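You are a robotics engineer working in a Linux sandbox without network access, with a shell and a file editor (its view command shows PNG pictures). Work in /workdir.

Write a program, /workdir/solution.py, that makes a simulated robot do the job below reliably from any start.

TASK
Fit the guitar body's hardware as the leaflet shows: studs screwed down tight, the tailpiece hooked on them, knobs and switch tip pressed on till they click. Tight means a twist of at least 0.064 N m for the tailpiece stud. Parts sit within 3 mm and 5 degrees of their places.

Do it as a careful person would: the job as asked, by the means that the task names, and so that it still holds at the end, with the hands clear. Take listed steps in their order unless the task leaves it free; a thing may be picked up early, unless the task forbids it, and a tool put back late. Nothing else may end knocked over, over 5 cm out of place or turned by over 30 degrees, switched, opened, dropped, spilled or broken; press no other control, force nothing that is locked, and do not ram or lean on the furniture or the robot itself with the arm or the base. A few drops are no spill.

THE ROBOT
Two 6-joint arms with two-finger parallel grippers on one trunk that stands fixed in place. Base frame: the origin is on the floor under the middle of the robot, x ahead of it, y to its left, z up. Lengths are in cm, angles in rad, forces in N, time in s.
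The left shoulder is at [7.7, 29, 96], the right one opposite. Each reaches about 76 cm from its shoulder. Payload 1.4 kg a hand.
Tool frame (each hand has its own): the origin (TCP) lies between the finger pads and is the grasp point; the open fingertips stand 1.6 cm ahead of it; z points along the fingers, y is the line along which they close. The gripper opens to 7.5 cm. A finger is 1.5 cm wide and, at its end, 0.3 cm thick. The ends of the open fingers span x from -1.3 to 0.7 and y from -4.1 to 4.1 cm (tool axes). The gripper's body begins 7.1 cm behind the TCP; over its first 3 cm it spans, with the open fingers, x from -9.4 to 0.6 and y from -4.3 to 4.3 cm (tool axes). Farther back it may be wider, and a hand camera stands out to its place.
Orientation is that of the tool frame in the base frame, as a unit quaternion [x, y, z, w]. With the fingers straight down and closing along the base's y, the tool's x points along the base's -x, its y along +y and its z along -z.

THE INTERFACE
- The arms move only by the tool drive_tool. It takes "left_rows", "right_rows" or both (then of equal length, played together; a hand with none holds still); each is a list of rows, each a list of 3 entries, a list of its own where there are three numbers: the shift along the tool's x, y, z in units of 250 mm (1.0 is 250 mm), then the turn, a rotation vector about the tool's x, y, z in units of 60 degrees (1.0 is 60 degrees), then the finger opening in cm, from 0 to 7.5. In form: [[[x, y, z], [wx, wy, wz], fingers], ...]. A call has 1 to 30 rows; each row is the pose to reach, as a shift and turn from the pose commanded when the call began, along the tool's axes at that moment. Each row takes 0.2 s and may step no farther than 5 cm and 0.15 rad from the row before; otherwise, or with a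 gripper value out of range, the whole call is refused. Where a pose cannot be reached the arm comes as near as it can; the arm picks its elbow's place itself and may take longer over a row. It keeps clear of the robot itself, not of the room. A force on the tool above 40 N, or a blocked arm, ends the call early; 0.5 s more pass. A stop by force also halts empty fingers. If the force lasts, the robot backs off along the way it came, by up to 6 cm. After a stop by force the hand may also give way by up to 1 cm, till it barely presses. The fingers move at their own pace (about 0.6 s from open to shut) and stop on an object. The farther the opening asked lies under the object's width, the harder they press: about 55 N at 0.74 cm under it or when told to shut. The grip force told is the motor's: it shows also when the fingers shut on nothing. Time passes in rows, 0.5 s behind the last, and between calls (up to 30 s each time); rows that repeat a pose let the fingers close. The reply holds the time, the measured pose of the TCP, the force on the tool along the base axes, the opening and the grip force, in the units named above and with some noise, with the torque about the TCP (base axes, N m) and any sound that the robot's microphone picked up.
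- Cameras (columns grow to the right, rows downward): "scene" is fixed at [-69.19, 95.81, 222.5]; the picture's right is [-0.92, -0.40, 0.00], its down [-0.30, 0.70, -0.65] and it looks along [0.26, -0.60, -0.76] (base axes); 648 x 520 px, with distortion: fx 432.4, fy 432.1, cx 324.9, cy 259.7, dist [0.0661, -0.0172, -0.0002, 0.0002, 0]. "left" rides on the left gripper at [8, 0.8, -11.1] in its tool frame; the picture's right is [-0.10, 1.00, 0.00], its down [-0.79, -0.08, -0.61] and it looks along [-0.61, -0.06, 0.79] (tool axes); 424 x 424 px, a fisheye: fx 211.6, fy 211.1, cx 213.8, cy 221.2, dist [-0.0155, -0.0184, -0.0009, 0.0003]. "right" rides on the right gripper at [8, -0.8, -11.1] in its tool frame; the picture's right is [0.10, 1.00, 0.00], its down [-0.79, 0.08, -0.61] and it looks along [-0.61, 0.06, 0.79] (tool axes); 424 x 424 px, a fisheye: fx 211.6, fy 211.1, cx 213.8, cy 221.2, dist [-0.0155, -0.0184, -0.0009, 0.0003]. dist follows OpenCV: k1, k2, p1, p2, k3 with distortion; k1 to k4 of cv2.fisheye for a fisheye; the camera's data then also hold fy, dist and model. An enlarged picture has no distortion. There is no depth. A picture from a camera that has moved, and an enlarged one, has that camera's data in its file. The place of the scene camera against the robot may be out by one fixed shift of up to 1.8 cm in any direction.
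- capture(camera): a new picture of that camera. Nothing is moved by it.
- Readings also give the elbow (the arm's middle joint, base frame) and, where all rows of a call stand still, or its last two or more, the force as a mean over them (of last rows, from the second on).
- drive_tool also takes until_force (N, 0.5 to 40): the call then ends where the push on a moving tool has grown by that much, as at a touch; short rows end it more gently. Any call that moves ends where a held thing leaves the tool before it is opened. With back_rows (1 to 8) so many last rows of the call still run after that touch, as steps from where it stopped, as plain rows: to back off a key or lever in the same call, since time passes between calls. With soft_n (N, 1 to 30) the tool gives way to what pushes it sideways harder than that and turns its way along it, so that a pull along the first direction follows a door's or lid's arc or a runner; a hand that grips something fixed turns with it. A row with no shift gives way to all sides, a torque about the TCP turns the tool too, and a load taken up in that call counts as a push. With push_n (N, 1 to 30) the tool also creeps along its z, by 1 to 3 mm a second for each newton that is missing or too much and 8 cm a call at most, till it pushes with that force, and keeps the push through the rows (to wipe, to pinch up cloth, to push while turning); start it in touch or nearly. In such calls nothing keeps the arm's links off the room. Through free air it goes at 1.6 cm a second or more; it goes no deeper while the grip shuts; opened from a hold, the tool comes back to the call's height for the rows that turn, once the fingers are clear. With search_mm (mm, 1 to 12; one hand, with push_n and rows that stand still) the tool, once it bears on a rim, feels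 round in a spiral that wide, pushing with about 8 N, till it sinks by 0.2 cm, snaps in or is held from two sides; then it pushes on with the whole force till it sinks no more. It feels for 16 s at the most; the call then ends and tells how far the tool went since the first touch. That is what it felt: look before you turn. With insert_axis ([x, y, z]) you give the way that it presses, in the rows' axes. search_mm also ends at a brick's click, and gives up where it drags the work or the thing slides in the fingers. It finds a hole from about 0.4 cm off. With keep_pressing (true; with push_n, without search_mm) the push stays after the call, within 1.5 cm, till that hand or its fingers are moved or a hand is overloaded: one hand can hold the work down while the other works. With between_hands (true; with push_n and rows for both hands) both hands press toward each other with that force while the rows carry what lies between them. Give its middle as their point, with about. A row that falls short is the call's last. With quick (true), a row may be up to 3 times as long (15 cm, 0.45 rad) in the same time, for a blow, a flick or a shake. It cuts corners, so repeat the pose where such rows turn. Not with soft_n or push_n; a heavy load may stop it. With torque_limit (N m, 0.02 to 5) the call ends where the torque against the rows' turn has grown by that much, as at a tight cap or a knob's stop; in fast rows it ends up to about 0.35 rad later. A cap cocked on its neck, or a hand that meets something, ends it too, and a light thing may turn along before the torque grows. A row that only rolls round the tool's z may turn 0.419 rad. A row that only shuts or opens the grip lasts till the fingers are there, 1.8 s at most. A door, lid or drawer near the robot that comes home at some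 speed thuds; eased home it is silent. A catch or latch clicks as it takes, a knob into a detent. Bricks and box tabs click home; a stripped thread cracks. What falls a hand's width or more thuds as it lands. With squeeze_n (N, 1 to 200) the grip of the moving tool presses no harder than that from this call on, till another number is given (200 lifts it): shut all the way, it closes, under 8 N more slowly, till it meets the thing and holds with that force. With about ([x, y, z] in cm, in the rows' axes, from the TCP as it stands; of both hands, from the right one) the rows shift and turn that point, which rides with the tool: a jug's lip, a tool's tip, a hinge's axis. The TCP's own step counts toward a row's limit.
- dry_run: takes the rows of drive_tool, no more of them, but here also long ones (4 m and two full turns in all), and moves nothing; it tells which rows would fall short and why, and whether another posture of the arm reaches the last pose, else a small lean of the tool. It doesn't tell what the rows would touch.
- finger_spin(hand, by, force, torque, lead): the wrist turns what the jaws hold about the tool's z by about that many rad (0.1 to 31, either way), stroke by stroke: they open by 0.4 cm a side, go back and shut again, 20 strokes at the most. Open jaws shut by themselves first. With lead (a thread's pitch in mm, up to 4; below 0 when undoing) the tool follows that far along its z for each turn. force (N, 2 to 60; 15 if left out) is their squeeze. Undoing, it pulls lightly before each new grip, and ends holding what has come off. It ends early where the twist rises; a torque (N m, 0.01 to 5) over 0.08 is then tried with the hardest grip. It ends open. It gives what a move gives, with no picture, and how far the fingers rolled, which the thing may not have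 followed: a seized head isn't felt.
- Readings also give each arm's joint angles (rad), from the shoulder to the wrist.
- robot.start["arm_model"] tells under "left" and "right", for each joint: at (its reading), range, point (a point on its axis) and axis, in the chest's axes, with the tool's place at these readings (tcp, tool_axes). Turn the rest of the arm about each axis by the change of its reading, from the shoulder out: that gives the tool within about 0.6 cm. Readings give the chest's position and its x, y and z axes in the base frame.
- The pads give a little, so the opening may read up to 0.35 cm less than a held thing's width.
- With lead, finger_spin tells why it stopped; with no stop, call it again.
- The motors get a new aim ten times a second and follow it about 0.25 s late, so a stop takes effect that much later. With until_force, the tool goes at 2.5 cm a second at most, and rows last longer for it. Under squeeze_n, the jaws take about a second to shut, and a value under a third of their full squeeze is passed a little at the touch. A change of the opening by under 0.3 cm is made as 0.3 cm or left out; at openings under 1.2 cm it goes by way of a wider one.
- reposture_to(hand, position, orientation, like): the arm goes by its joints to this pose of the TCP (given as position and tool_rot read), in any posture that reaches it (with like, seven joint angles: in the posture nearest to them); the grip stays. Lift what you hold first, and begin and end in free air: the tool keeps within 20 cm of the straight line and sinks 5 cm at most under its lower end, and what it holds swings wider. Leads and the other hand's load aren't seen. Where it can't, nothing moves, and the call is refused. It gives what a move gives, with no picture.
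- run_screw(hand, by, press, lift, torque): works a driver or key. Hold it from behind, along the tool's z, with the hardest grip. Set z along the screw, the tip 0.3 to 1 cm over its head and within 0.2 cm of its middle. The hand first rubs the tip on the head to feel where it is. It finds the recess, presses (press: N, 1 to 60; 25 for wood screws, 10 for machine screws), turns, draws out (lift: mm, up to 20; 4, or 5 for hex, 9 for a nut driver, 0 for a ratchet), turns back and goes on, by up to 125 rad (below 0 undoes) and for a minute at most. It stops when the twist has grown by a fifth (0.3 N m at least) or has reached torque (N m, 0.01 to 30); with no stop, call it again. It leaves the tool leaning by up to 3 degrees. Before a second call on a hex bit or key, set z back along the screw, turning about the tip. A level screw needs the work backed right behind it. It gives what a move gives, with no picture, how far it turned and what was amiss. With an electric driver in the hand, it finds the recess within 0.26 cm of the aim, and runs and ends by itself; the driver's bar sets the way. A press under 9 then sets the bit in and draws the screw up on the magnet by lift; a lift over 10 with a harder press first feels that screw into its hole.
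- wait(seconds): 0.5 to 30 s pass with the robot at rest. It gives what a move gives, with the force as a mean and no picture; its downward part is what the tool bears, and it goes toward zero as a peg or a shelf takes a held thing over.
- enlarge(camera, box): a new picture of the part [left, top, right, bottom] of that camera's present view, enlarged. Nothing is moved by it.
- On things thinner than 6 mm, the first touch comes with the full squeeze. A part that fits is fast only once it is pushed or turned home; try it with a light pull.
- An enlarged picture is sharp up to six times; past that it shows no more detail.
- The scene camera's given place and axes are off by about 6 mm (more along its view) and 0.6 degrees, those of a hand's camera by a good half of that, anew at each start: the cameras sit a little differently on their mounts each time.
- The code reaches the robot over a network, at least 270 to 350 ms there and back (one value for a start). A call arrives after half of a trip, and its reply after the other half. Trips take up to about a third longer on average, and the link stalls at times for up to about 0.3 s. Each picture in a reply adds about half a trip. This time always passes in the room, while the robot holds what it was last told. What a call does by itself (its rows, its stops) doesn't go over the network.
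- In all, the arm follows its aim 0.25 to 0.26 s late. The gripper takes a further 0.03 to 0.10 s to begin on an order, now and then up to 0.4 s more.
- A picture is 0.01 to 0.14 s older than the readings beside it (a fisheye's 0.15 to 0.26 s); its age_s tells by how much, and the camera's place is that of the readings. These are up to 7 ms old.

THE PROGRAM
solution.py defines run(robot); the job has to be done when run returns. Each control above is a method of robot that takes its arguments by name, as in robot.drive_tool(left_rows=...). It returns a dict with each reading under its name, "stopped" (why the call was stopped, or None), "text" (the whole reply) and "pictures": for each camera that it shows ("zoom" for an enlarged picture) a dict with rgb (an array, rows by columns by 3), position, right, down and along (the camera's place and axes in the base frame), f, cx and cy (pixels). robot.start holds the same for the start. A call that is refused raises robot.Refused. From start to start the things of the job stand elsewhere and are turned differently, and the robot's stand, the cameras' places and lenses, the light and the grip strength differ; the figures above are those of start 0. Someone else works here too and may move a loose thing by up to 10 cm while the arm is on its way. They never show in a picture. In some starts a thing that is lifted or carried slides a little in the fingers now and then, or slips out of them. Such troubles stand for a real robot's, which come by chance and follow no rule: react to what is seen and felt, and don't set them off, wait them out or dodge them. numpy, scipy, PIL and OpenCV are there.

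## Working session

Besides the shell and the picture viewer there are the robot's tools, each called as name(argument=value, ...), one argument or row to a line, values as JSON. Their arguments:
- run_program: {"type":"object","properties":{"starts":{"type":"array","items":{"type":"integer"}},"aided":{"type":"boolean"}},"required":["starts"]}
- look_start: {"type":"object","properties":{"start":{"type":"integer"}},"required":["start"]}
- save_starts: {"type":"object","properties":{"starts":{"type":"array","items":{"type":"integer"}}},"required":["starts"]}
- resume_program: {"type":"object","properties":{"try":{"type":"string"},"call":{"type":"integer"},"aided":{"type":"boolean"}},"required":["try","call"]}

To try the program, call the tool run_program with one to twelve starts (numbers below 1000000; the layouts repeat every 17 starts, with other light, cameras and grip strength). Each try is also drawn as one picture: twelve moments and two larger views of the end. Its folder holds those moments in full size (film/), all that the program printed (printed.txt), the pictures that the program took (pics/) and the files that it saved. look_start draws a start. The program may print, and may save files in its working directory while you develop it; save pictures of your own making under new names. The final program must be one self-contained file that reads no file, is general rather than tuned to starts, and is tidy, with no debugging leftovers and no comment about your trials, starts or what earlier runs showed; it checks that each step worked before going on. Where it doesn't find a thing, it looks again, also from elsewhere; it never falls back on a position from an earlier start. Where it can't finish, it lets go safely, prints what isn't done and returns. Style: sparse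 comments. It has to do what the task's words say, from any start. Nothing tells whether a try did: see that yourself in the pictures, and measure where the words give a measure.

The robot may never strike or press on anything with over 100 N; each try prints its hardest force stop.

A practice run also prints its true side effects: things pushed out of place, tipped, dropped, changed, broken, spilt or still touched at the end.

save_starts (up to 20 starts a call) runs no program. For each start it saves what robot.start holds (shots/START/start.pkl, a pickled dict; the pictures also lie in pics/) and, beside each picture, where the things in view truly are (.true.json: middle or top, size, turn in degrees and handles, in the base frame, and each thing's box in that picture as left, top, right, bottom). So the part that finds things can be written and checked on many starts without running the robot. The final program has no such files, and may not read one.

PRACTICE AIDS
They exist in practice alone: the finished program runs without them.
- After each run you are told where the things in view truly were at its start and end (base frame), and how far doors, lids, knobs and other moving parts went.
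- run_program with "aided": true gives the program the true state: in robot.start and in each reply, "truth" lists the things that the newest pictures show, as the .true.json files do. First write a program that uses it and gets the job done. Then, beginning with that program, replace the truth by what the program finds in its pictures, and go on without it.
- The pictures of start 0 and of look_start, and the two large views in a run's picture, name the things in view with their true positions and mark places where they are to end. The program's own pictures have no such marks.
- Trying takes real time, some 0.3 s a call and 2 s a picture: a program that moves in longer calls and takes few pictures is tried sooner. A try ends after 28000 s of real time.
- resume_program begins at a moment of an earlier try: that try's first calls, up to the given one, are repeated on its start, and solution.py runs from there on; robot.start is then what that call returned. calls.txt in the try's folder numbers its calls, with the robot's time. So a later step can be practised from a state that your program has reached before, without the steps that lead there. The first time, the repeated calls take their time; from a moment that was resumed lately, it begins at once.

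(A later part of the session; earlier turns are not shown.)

```bash
cd /workdir; cat src/m_work.py src/n_job.py
```

```text
# ---------------------------------------------------------------- handling

TIPS = np.array([0, 0, 1.5])
# The height at which a part meets its fitting, how far it must sink to be in, and how far it sinks freely.
FEEDS = {PICKUP: (0, 0.5, 1.05), STUD: (0.12, 0.15, 0.3), TAILPIECE: (0.14, 0, 0), BRIDGE: (1.64, 0.5, 0.9),
         KNOB: (1.43, 0.35, 0.8), TIP: (1.91, 0.35, 0.56)}


def height_on(part, T, goal):
    """How far above its goal a part sits on its fitting; None if it isn't on it."""
    error = gap(goal, part.nearest(T, goal))
    askew = np.degrees(norm(error[3:5 if part.round else 6]))
    on = norm(error[:2]) < 0.25 and askew < (9 if part.round else 4) and -0.4 < error[2] < (1.05 if part.round else 0.27)
    return error[2] if on else None


class Handler(Finder):
    def close_up(self, thing):
        return thing.centre, 1.2 + 1.2 * thing.part.shape.span

    def grab(self, thing, plan):
        part = thing.part
        arm, K, opening, sound = plan.pick(thing.shunned)
        self.use(arm)
        thing.shunned.append(thing.T @ K)
        arm.jaws(opening)
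        hover = 0.35 + thing.points[:, 2].max() - apply(thing.T @ K, Fingers(0).points())[:, 2].min()
        self.travel(arm, raised(thing.T @ K, hover), 1)
        close, relief = self.view(arm, self.close_up(thing))[1], self.relief(thing)
        if (close.shows(thing.points) & ~relief.hides(thing.points + 0.1 * Z, close.eye)).mean() > 0.7:
            fit = self.refit(part, thing.T, [close], looseness(thing.T, 0.25, 3, 0.15), relief, 0.7)
            note('hover', self, thing, close, fit)
            if fit.all_round(close) < 0.25:
                raise Trouble('the %s is not under the hand' % part.name)
            thing.T = part.nearest(fit.T, thing.T)
        H = thing.T @ K
        arm.settle(raised(H, hover), [0.15, 0.15, 0.3, 1, 1, 2], TIPS, 3)
        arm.line(raised(H, 0.2))
        arm.feel(H, [0.08, 0.08, 0.05, 0.7, 0.7, 1.5], TIPS, 4)
        note('down', self, arm, H)
        arm.jaws(0, squeeze_n=part.squeeze)
        if arm.width < 0.6 * part.size.min():
            arm.jaws(opening)
            arm.line(raised(arm.tool, 2))
            raise Trouble('the fingers missed the %s' % part.name)
        T, arm.held, thing.arm, thing.width, thing.sound = thing.T, thing, arm, arm.width, sound
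        thing.T = T
        arm.line(raised(arm.tool, 2))
        thing.G = self.squeezed(thing)
        self.regard(thing, arm.picture(*self.close_up(thing)), 0.15)
        thing.shunned.pop()

    def squeezed(self, thing):
        """The pose in the hand after the pads have centred the part and turned it flat to themselves."""
        G, part = thing.G, thing.part
        if part.round:
            ends = abs(thing.width - part.size[2]) < abs(thing.width - part.size[0]) and abs(G[1, 2]) > 0.5
            R = swing(G[:3, 2], np.sign(G[1, 2]) * Y if ends else unit(G[:3, 2] * [1, 0, 1]))
        else:
            R = swing(G[:3, 1], np.sign(G[1, 1]) * Y)
        pivot = apply(G, part.waist * Z)
        G = pose(pivot, R) @ pose(-pivot) @ G
        return pose(-part.centre(G)[1] * Y) @ G

    def regard(self, thing, shot, slack=0.05):
        """Finds the held part in the fingers, where it may have slid."""
        arm, part, T = thing.arm, thing.part, thing.T
        if arm.width < 0.6 * part.size.min():
            self.release(thing, 3)
            self.forget(thing)
        aslant = max(norm(np.cross(T[:3, 2], unit(thing.centre - shot.eye))), 0.15) if part.round else 1
        relief, prior = self.relief(), spread(arm.tool, [slack, 0.05, slack, 1.5 * aslant, 25 * slack * aslant, 1.5 * aslant])
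        fit = self.refit(part, T, [shot], prior, relief, 3 * slack + 0.1)
        score = fit.all_round(shot)
        note('regard', self, thing, shot, fit, score)
        if score < 0.4:
            prior, pivot = spread(arm.tool, [0.4, 0.1, 0.4, 5, 10, 5]), apply(arm.tool, 1.2 * Z)
            starts = [moved(T, np.r_[arm.tool[:3, :3] @ [x, 0, z], arm.tool[:3, 1] * a], pivot) for x, z, a in
                      zip(*combinations((-0.5, 0, 0.5), (-0.4, 0, 0.4), (-0.5, -0.25, 0, 0.25, 0.5)))]
            other = max((self.refit(part, U, [shot], prior, relief) for U in starts), key=lambda f: f.all_round(shot))
            note('regard', self, thing, shot, other, other.all_round(shot))
            if other.all_round(shot) > max(score + 0.1, 0.45):
                fit, score = other, other.all_round(shot)
        if score > 0.32:
            thing.T = part.nearest(fit.T, T)
        thing.sound &= score > 0.32 and abs(thing.G[1, 2]) < 0.12 and (part.round or abs(thing.G[1, 0]) < 0.12)

    def watch(self, thing):
        self.regard(thing, self.view(thing.arm, self.close_up(thing))[1])

    def release(self, thing, rise=2.5):
        arm = thing.arm
        T, thing.arm, arm.held = thing.T, None, None
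        thing.T = T
        arm.jaws(min(max(arm.width, thing.width) + 0.9, 7.5))
        arm.line(raised(arm.tool, rise))

    def carry(self, thing, T):
        G = thing.G
        self.travel(thing.arm, T @ inv(G), 1)
        self.watch(thing)
        if norm(gap(G, thing.G) * [1, 1, 1, 3, 3, 3]) > 0.5:
            raise Trouble('the %s slid in the fingers' % thing.part.name)

    def holding(self, thing, T):
        """The tool pose that has the held thing at T."""
        return thing.part.nearest(T, thing.T) @ inv(thing.G)

    def lay(self, thing, T):
        """Sets the held thing down on the body's top, to be taken anew."""
        arm = thing.arm
        self.carry(thing, raised(T, 1.2))
        H = self.holding(thing, T)
        H = raised(H, max(0, 0.05 - self.relief().clearance(apply(H, Fingers(arm.width + 0.9).points()), 0).min()))
        arm.line(raised(H, 0.2))
        arm.feel(H, [0.3, 0.3, 0.05, 2, 2, 5], TIPS)
        self.release(thing)
        thing.eyes, thing.shunned = [], []

    def feed(self, thing, goal):
        """Lowers the held part into or onto its fitting, as far as it goes under a light push."""
        arm, part = thing.arm, thing.part
        mouth, enough, depth = FEEDS[part]
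        fine = np.array([0.04, 0.04, 0.07, 0.8, 0.8, 4 if part.round else 0.3])

        def at(z, offset=0):
            return self.holding(thing, pose(offset + (z - goal[2, 3]) * Z) @ goal)

        self.carry(thing, raised(goal, mouth + 1 - goal[2, 3]))
        across = unit(arm.tool[:3, 1] * [1, 1, 0])
        for a, b in ((0, 0), (1, 0), (-1, 0), (0, 1), (0, -1), (2, 0), (-2, 0)):
            offset = 0.11 * (a * np.cross(across, Z) + b * across)
            arm.line(at(mouth + 0.3, offset))
            arm.settle(at(mouth + 0.25, offset), 2 * fine, thing.G[:3, 3], 4)
            self.watch(thing)
            if not thing.sound:
                break
            arm.settle(at(mouth + 0.15, offset), fine, thing.G[:3, 3], 8)
            for z in np.linspace(mouth - 0.1, mouth - depth, 2 + int(depth / 0.3)):
                arm.feel(at(z, offset * (z > mouth - enough)), fine * (1 if z > mouth - enough else 2), thing.G[:3, 3])
                note('feed', self, thing, goal, z)
                if thing.T[2, 3] > z + 0.2:
                    break
            for force in (3, 6):
                if force == 3 or thing.T[2, 3] > mouth - max(enough, depth - 0.4):
                    arm.push(at(thing.T[2, 3], offset), -force * Z, thing.G[:3, 3])
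                    arm.relax()
                    note('feed', self, thing, goal, -force)
            self.watch(thing)
            if thing.T[2, 3] < mouth - enough and norm((thing.T - goal)[:2, 3]) < 0.25:
                if part is TIP:
                    self.straighten(thing, goal, fine)
                return self.release(thing)
            arm.line(raised(arm.tool, max(0.1, mouth + 0.3 - thing.T[2, 3])))
        thing.sound = False
        raise Trouble('the %s did not go in' % part.name)

    def straighten(self, thing, goal, fine):
        """Centres the hand over the fitting and slackens the grip: a light part let go cocked springs off."""
        arm, waist = thing.arm, thing.part.waist * Z
        for k in range(3):
            off = (goal[:3, 3] - apply(thing.T, waist)) * [1, 1, 0]
            note('straighten', off, thing)
            if k and norm(off) < 0.06:
                break
            arm.feel(pose(off + 0.05 * (not k) * Z) @ arm.tool, fine * [1, 1, 0.6, 2, 2, 1], apply(thing.G, waist), 5)
            self.watch(thing)
        arm.jaws(0, squeeze_n=2)

    def hook(self, thing, goal):
        """Slides the tailpiece's slots onto the necks of the studs, gently enough not to shift the body."""
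        arm, fine = thing.arm, np.array([0.04, 0.1, 0.03, 0.7, 0.4, 0.5])

        def at(y, z):
            return self.holding(thing, pose([0, y, z]) @ goal)

        self.carry(thing, pose([0, 1.7, 1.8]) @ goal)
        for z in (0, 0.07, -0.06, 0.13):
            arm.line(at(1.7, 0.3))
            arm.feel(at(1.6, z + 0.05), 2 * fine, thing.G[:3, 3], 4)
            self.watch(thing)
            arm.feel(at(1.5, z), fine, thing.G[:3, 3], 6)
            with suppress(Trouble):
                for y in (1.15, 0.8, 0.45, 0.1):
                    arm.feel(at(y, z), fine, thing.G[:3, 3])
                    note('feed', self, thing, goal, y)
                    if thing.T[1, 3] > goal[1, 3] + y + 0.3:
                        break
            for force in (2, 4):
                arm.push(at(thing.T[1, 3] - goal[1, 3], z), -force * Y, thing.G[:3, 3])
                note('feed', self, thing, goal, -force)
            arm.relax()
            self.watch(thing)
            if thing.T[1, 3] < goal[1, 3] + 0.15:
                return self.release(thing)
            arm.line(at(1.7, z), 0.6)
        thing.sound = False
        raise Trouble('the tailpiece did not go on')

    def inspect(self, arm, thing, goal, close=None):
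        """How far above its goal a part sits on its fitting."""
        part, relief = thing.part, self.relief(thing)
        close = close or self.view(arm, self.close_up(thing))[1]
        fits = [self.refit(part, raised(goal, height), [close], spread(goal, [0.06, 0.06, 0.3, 2, 2, 1.5]), relief)
                for height in (0, 0.35, 0.7, 1.05)]
        fit = max(fits, key=lambda f: f.all_round(close))
        note('inspect', self, thing, goal, close, fit)
        height = height_on(part, fit.T, goal)
        thing.fitted = height is not None and fit.all_round(close) > (0.5 if part is TIP else 0.33)
        if not thing.fitted:
            raise Trouble('the %s is not seen in its place' % part.name)
        thing.T = fit.T
        return height

    def screw(self, thing, goal):
        """Turns a stud down, stroke by stroke, until the wrist's lag and torque show twice that the fingers slip."""
        options, relief = [], self.relief(thing)
        for arm in self.arms:
            out = heading(goal[:3, 3] - apply(arm.cal.base, arm.chain.points[1]))
            for lean in (0, 3, 6, 9, 12):
                R = turn(level(out - 90), lean) @ facing(out + np.linspace(97, -97, 10), 0)
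                H = pose(goal[:3, 3] + 1.47 * Z - R @ [-0.05, 0, 1.7], R)
                options.append((np.minimum(self.strain(arm, H, 2.6, relief), 50).mean() + lean / 8, arm, H))
        _, arm, H = min(options, key=lambda o: o[0])
        self.use(arm)
        arm.jaws(2.6)
        self.travel(arm, raised(H[0], 2.2), 1)
        height, twists, tight = max(self.inspect(arm, thing, goal), 0), [], False
        arm.line(raised(H[0], height))
        arm.settle(raised(H[0], height), [0.12, 0.12, 0.1, 2, 2, 5], TIPS, 3)

        def stroke(poses, **options):
            path = [arm.q]
            for T in poses:
                path.append(arm.reach(T, path[-1], arm.way))
            reply = arm.follow(path[2:], quick=True, **options)
            note('stroke', self, arm, options)
            return np.inf if reply['stopped'] else 10 * (arm.q[5] - arm.aim[5]) + arm.twist

        while len(twists) < 18 and not tight:
            arm.jaws(0, squeeze_n=30)
            if arm.width < 0.9:
                break
            lower = max(height - 0.068, 0)
            twists.append(stroke(raised(H, np.linspace(height, lower, len(H)) - 0.08), free=False))
            height, tight = lower, len(twists) > 1 and min(twists[-2:]) > 0.57
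            arm.jaws(2.6)
            if not tight:
                stroke(raised(H[::-1], height))
        arm.jaws(2.6)
        arm.line(raised(arm.tool, 2.5))
        return self.inspect(arm, thing, goal) < 0.22 and tight

    def press(self, thing, goal):
        """Presses on a part with shut fingers until it clicks."""
        R = facing(*combinations(range(-180, 180, 15), (-12, -6, 0)))
        H, relief = hand(apply(goal, thing.part.size * Z), R, 0), self.relief(thing)
        options = [(cost, arm, T) for arm in self.arms
                   for cost, T in zip(self.strain(arm, H, 0, relief) + 5 * abs(R[:, 2, 0]) + (arm is not self.busy), H)]
        _, arm, H = min(options, key=lambda o: o[0])
        self.use(arm)
        arm.jaws(0, squeeze_n=20)
        self.travel(arm, raised(H, 3), 1)
        height = max(self.inspect(arm, thing, goal), 0.1)
        arm.line(raised(H, height + 0.3))
        arm.settle(raised(H, height + 0.15), [0.06, 0.06, 0.1, 2, 2, 5], TIPS, 5)
        arm.feel(raised(H, height - 0.1), [0.06, 0.06, 0.1, 2, 2, 5], TIPS, 2)
        arm.heard = ''
        for force in (6, 12, 18, 24, 30, 36):
            arm.push(raised(H, np.clip(gap(H, arm.tool)[2], 0.1, height)), -force * Z, TIPS)
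            note('press', self, arm, H, force)
            clicked = 'snap' in arm.heard or 'click' in arm.heard
            if clicked:
                break
        arm.relax()
        arm.line(raised(H, 3))
        return self.inspect(arm, thing, goal) < (0.3 if clicked else 0.1)


# ---------------------------------------------------------------- the job

class Seat:
    """A place on the body, the thing meant for it, and whether that has been made fast there."""

    def __init__(self, part, at, z):
        self.part, self.goal, self.thing, self.plan, self.fast = part, pose(np.r_[at, z]), None, None, False

    @property
    def done(self):
        return self.fast and self.thing.fitted


class Fitter(Handler):
    def __init__(self, robot):
        super().__init__(robot)
        self.seats = [Seat(part, at, z) for part, places, z in (
            (PICKUP, CAVITIES, -1.2), (STUD, BUSHINGS, -0.92), (TAILPIECE, [(0, 8.92)], 0.14),
            (BRIDGE, [POSTS.mean(0)], 0.7), (KNOB, POTS, 0.31), (TIP, [SWITCH], 0.76)) for at in places]

    def fetch(self, seat):
        """Takes up a thing for a seat, unless it turns out to sit there."""
        last = thing = seat.thing
        if not (last in self.things and last.near(seat.goal[:3, 3], 2)):
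            thing = seat.thing = self.find(seat.part, last.centre if last else self.busy.tool[:3, 3])
        self.locate(thing)
        thing.fitted = height_on(seat.part, thing.T, seat.goal) is not None
        if not thing.fitted:
            if thing is not last or not seat.plan:
                mouth, _, depth = FEEDS[seat.part]
                seat.plan = Plan(self, thing, pose(np.r_[seat.goal[:2, 3], mouth - depth]))
            seat.fast = False
            self.grab(thing, seat.plan)

    def advance(self, seat):
        """Takes the next step toward filling a seat."""
        thing, part = seat.thing, seat.part
        if thing and thing.arm:
            arm, (T, final) = thing.arm, seat.plan.place()
            if not final:
                return self.lay(thing, T)
            (self.hook if part is TAILPIECE else self.feed)(thing, T)
            thing.fitted = True
            if not part.round:
                self.inspect(arm, thing, seat.goal)
        elif thing and thing.fitted:
            seat.fast = not part.round or (self.screw if part is STUD else self.press)(thing, seat.goal)
        else:
            self.fetch(seat)

    def fill(self, seat):
        for _ in range(40):
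            if seat.done:
                return
            try:
                if self.blind > 1:
                    self.reorient(self.busy)
                self.advance(seat)
            except (Trouble, self.robot.Refused) as trouble:
                print('Trying again:', trouble)
                self.recover(seat.thing)
        raise Hopeless('the %s would not go into its place' % seat.part.name)

    def recover(self, thing):
        if thing:
            thing.failures += 1
            thing.eyes.append(self.busy.camera[:3, 3])
        if thing and thing.arm:
            with suppress(Trouble):
                thing.arm.jaws(0)
                self.watch(thing)

    def review(self):
        """Looks whether everything is still in its place."""
        for side in (0, 1):
            seats = [seat for seat in self.seats if (seat.goal[1, 3] > 1) == side]
            arm, middle = self.busy, np.mean([seat.goal[:3, 3] for seat in seats], 0)
            with suppress(Trouble):
                self.travel(arm, self.viewpoint(arm, middle, 24, 5))
                self.view(arm)
            for seat in seats:
                with suppress(Trouble):
                    self.inspect(arm, seat.thing, seat.goal, arm.picture(*self.close_up(seat.thing)))

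    def work(self):
        self.survey()
        for seat in self.seats:
            self.fill(seat)
        self.review()
        for seat in self.seats:
            self.fill(seat)

    def leave(self):
        """Puts down whatever is still held and takes both hands away."""
        for seat in self.seats:
            thing = seat.thing
            if thing and thing.arm:
                thing.sound = False
                with suppress(Trouble, self.robot.Refused):
                    self.lay(thing, seat.plan.place()[0])
            if thing and thing.arm:
                with suppress(Trouble, self.robot.Refused):
                    drop = self.relief().clearance(thing.points, 0).min()
                    thing.arm.line(raised(thing.arm.tool, -max(drop - 0.2, 0)))
                    self.release(thing)
        for arm in self.arms:
            for _ in range(2):
                with suppress(Trouble, self.robot.Refused):
                    self.park(arm)


def run(robot):
    fitter = Fitter(robot)
    try:
        fitter.work()
    except Hopeless as reason:
        print('Giving up:', reason)
    fitter.leave()
    undone = [seat.part.name for seat in fitter.seats if not seat.done]
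    print('Not fitted: ' + ', '.join(undone) if undone else 'All the hardware is fitted.')
```

```bash
cd /workdir/dev; cat hz.py e32.py e33.py build.py ed.py v.sh cut.py rp.py
```

```text
# ---- dev harness
import pickle, io, time, os, sys, traceback
np.set_printoptions(precision=3, suppress=True, linewidth=170)
LOG = []
class Tap:
    def __init__(s, robot, n=0):
        s.robot, s.start, s.Refused, s.n = robot, robot.start, robot.Refused, n
        s.truth = {}; s.t = 0
    def __getattr__(s, name):
        def call(**kw):
            r = getattr(s.robot, name)(**kw); s.n += 1; LOG.append((name, kw, r)); s.t = r.get('t', s.t); s.r = r
            if 'truth' in r: s.truth = r['truth']
            extra = [l for l in r['text'].split('\n') if l and not l.startswith(('left_', 'right_', 'chest', 't:', 'left joints', 'right joints'))]
            if extra and name not in ('capture', 'enlarge'): print('   #%d' % s.n, ' | '.join(extra)[:300])
            return r
        return call
class Pk(pickle.Pickler):
    def persistent_id(s, o):
        if isinstance(o, Tap): return 'robot'
        if isinstance(o, type) and globals().get(o.__name__) is o and o.__module__ == Tap.__module__: return 'c' + o.__name__
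        for k, v in SHARED.items():
            if o is v: return 'g' + k
SHARED = {k: v for k, v in globals().items() if isinstance(v, (Solid, Part))}
def dump(o, f):
    with open(f, 'wb') as h: Pk(h).dump(o)
def load(f, robot=None):
    class Un(pickle.Unpickler):
        def persistent_load(s, k): return robot if k == 'robot' else globals()[k[1:]]
    return Un(open(f, 'rb')).load()
def checkpoint(b, name):
    dump((b.robot.n, b), name + '.ck'); print('checkpoint', name, 'call', b.robot.n, 't', b.robot.t)
def restore(robot, f):
    tap = Tap(robot); tap.n, b = load('/workdir/runs/' + f + '.ck', tap); b.body = Body(); return b
def draw(shot, items, sc=2, col=(255, 0, 255)):
    im = cv2.resize(shot.rgb[:, :, ::-1].astype(np.uint8), None, fx=sc, fy=sc, interpolation=cv2.INTER_CUBIC)
    m = cv2.resize(shot.seen, None, fx=sc, fy=sc) < .5; im[m] = im[m] * .8 + [40, 0, 0]
    for shape, T in items:
        P = apply(T, shape.edges(apply(inv(T), shot.eye))[:, 0])
        for u in shot.project(P):
            if np.abs(u).max() < 3000: cv2.circle(im, tuple(np.round(((u + .5) * sc - .5) * 16).astype(int)), 10, col, -1, cv2.LINE_AA, 4)
    return im
def mont(ims, cols, out='/workdir/dev/m.png', labels=None):
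    ims = [i.copy() for i in ims]
    for k, i in enumerate(ims): cv2.putText(i, str(labels[k] if labels else k), (3, 14), 0, .45, (0, 255, 255), 1)
    h = max(i.shape[0] for i in ims); w = max(i.shape[1] for i in ims)
    ims = [np.pad(i, ((0, h - i.shape[0]), (0, w - i.shape[1]), (0, 0))) for i in ims]
    while len(ims) % cols: ims.append(np.zeros_like(ims[0]))
    cv2.imwrite(out, np.vstack([np.hstack(ims[i:i + cols]) for i in range(0, len(ims), cols)]))
IMS = []
def show(label, shot, items=(), sc=1): IMS.append((label, draw(shot, items, sc)))
def deg(d): return np.r_[d[:3], np.degrees(d[3:])]
def guarded(f):
    def run(robot):
        out=sys.stdout; sys.stdout=open('log.txt','w',buffering=1)
        try: f(robot)
        except Exception: traceback.print_exc(file=sys.stdout)
        sys.stdout=out; L=open('log.txt').read().split('\n')
        print('\n'.join(l[:110] for l in L if l.startswith(('Trying','HOPE','undone','Trace')) or 'Error' in l or ('#' in l[:5] and 'heard: snap' not in l and 'left the' not in l))[-900:])
        for k in range(0, len(IMS), 20): mont([i[1] for i in IMS[k:k + 20]], 5 if len(IMS) > 12 else 4, 'show%d.png' % (k // 20), [i[0] for i in IMS[k:k + 20]])
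        dump((robot.start, LOG), 'log.pkl'); dump(VIEWS, 'views.pkl')
    return run
def truth(b, name):
    return [t for t in b.robot.truth if t['name'].endswith(name) and 'centre' in t]

VIEWS = []
NOTES = {}
def note(kind, *a):
    if kind in NOTES: NOTES[kind](*a)
def _sight(arm, fit, shots):
    print('      sight %s %.2f n=%d' % (arm.side[0], fit.support, len(fit.hits)), np.round(deg(fit.x), 2))
def _fingers(arm, fit, shots): print('      fingers %s %.2f' % (arm.side[0], fit.support), np.round(deg(fit.x), 2))
NOTES.update(sight=_sight, fingers=_fingers)
def body_at(tr):
    B = np.array([t['centre'] for t in tr if t['name'] == 'guitar body'][0]); B[2] = 78.4
    B[:2] = np.round((B[:2] - [4.5, 3]) / 5) * 5 + [4.5, 3]; B[1] += .05
    return B
def near_truth(b,th):
    ts=[t for t in b.robot.truth if 'centre' in t and t['name'].endswith(th.part.name)]
    if not ts or not hasattr(b,'B'): return ''
    t=min(ts,key=lambda t:norm(np.array(t['centre'])-b.B-th.centre)); return 'true-est %s y%d t%d'%(np.round(np.array(t['centre'])-b.B-th.centre,2),t['yaw'],t['tilt'])
def desc(H): return 'y%d t%d r%d'%(heading(np.cross(H[:3,1],Z)),np.degrees(np.arctan2(H[2,0],-H[2,2])),np.degrees(np.arcsin(H[2,1])))
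def pz(th): return '%s ax h%d t%.1f'%(np.round(th.centre,2),heading(th.T[:3,2 if th.part.round else 0]),angle(th.T[:3,2],Z))
def _lead(b,close,point,part,score,T):
    if score>.3: print('  lead',part.name,'%.2f'%score,np.round(part.centre(T),1))
def _locate(b,th,close,score,T):
    t=Thing(th.part,T); print('  locate',th.part.name,'%.2f'%score,pz(t),near_truth(b,t),'#%d'%b.robot.n); show('loc %.2f'%score,close,[(th.part.shape,T)])
def _hover(b,th,close,fit):
    print('  hover %.2f'%fit.all_round(close),np.round(deg(fit.x),2)); show('hover',close,[(th.part.shape,fit.T)])
def _regard(b,th,shot,fit,score):
    A=th.arm; d=gap(th.G,inv(A.tool)@fit.T); print('  regard %.2f w%.2f'%(score,A.width),np.round(deg(d),2),near_truth(b,Thing(th.part,fit.T)),'#%d'%b.robot.n); show('reg %.2f'%score,shot,[(th.part.shape,fit.T),(b.body,np.eye(4))])
def _sight(arm,fit,shots):
    if fit.support<.5 or norm(fit.x[:3])>.25: print('      sight %s %.2f n=%d' % (arm.side[0], fit.support, len(fit.hits)), np.round(deg(fit.x), 2))
NOTES.update(lead=_lead,locate=_locate,hover=_hover,regard=_regard,sight=_sight,
  down=lambda b,A,H: print('  down',np.round(deg(gap(H,A.tool)),2)),
  pick=lambda s,cost,arm,K,o,r: print('  pick %s %.1f %s o%.1f %s'%(arm.side[0],cost,desc(s.thing.T@K),o,'s'*int(r))))
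def boot(robot):
    b=Fitter(Tap(robot))
    if 'truth' in robot.start: b.B=body_at(robot.start['truth'])
    return b
def _feed(b,th,goal,z): print('   feed %.2f'%z,np.round(deg(gap(th.part.nearest(goal,th.T),th.T)),2),'z %.2f'%th.T[2,3],np.round(b.robot.r[th.arm.side+'_force']),'#%d'%b.robot.n)
def _inspect(b,th,goal,close,fit):
    print('  inspect %.2f'%fit.all_round(close),np.round(deg(gap(goal,fit.T)),2),near_truth(b,Thing(th.part,fit.T)),'#%d t%d'%(b.robot.n,b.robot.t)); show('insp',close,[(th.part.shape,fit.T),(b.body,np.eye(4))])
NOTES.update(feed=_feed,inspect=_inspect,stroke=lambda b,A,o: o and print('%.0f/%.2f'%((A.q[5]-A.aim[5])*1000,A.twist),end=' '),
  press=lambda b,A,H,f: print('   press',f,np.round(gap(H,A.tool)[:3],2),np.round(b.robot.r[A.side+'_force']),A.heard))
NOTES['straighten']=lambda off,th: print('   straighten',np.round(off,2),'z %.2f'%th.T[2,3])
def play(b,first=0,only=None):
    try:
        if first==0 and not b.things:
            b.survey(); print('survey',[(t.part.name,round(float(t.score),2)) for t in b.things]); checkpoint(b,'s0')
        for k,s in list(enumerate(b.seats))[first:]:
            if only and k not in only: continue
            print('== seat',k,s.part.name,'real %d'%(time.time()-T0)); b.fill(s); checkpoint(b,'s%d'%(k+1))
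        if not only:
            print('== review'); b.review()
            for s in b.seats: b.fill(s)
    except Hopeless as e: print('HOPELESS',e)
    b.leave(); print('undone',[s.part.name for k,s in enumerate(b.seats) if not s.done and (not only or k in only)],'real %d'%(time.time()-T0))
T0=time.time()
_fill=Fitter.recover
def _recover(b,th):
    b.troubles=getattr(b,'troubles',0)+1
    if b.troubles>LIMIT: raise Hopeless('too many troubles')
    _fill(b,th)
Fitter.recover=_recover; LIMIT=9
Handler.screw=lambda b,th,goal: b.view(b.busy) and b.inspect(b.busy,th,goal) is not None
@guarded
def run(robot):
    play(boot(robot),0,(2,3,9))
import sys,glob,numpy as np
def text(extra=()):
    s=''.join(open(f).read() for f in sorted(glob.glob('/workdir/src/[a-z]_*.py')))
    if '#OUTLINE#' in s:
        O=np.load('/workdir/dev/outline.npy')
        s=s.replace('#OUTLINE#','\n'.join('    '+' '.join('(%.2f, %.2f),'%tuple(p) for p in O[i:i+6]) for i in range(0,len(O),6)))
    return s+''.join(open(f).read() for f in extra)
if __name__=='__main__':
    open('/workdir/solution.py','w').write(text(sys.argv[1:]))
import glob
def sub(f,a,b):
    f=glob.glob('/workdir/src/%s_*.py'%f)[0]
    s=open(f).read(); assert s.count(a)==1,(f,s.count(a),a); open(f,'w').write(s.replace(a,b))
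def between(f,a,b,new):
    f=glob.glob('/workdir/src/%s_*.py'%f)[0]
    s=open(f).read(); assert s.count(a)==1,(f,s.count(a),a); i=s.index(a); j=s.index(b,i) if b else len(s); open(f,'w').write(s[:i]+new+s[j:])
#!/bin/bash
# v.sh run from-pattern lines
f=$(ls -d /workdir/runs/$1* | head -1)/log.txt
awk -v p="$2" 'f||$0~p{f=1;print}' $f | sed 's/  */ /g; s/\[ /[/g; s/ \]/]/g; s/true-est/te/; s/\b0\.\([0-9]\)/.\1/g' | uniq | head -${3:-60} | cut -c1-${4:-140}
# cut.py run first last : tiles of the show*.png by running number
import sys,glob,cv2,numpy as np
d=sorted(glob.glob('/workdir/runs/%s*'%sys.argv[1]))[0]; T=[]
for k in eval(sys.argv[2]):
    im=cv2.imread(d+'/show%d.png'%(k//20)); w=im.shape[1]//5; h=424; j=k%20
    t=im[j//5*h:j//5*h+h,j%5*w:j%5*w+w].copy(); cv2.putText(t,str(k),(3,410),0,.6,(0,255,255),1); T.append(cv2.resize(t,(330,330),interpolation=cv2.INTER_AREA))
c=min(len(T),5)
while len(T)%c: T.append(T[0]*0)
cv2.imwrite('/workdir/dev/m.png',np.vstack([np.hstack(T[i:i+c]) for i in range(0,len(T),c)]))
# replay a run offline from a checkpoint: replay(run, ck, notes)
import sys,glob,os,numpy as np
def replay(run,ck,setup=None,stop=None,off=0):
    d=sorted(glob.glob('/workdir/runs/%s*'%run))[0]; G={'__name__':'sol'}
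    exec(compile(open(d+'/solution.py').read(),'sol','exec'),G)
    st,L=G['load'](d+'/log.pkl')
    class End(BaseException): pass
    class R:
        start=st; n=0
        class Refused(Exception): pass
        def __getattr__(s,name):
            def call(**kw):
                if s.n>=len(L) or (stop and s.n+off>=stop): raise End
                n,k,r=L[s.n]; s.n+=1; assert n==name,(s.n,n,name); return r
            return call
    r=R(); G['checkpoint']=lambda *a:None
    if ck is None: b=G['boot'](r); k=0
    else: b=G['restore'](r,os.path.basename(d)+'/s%d'%ck); r.n=b.robot.n-off; k=ck
    if setup: setup(G,b)
    try: G['play'](b,k)
    except End: pass
    return G,b
```

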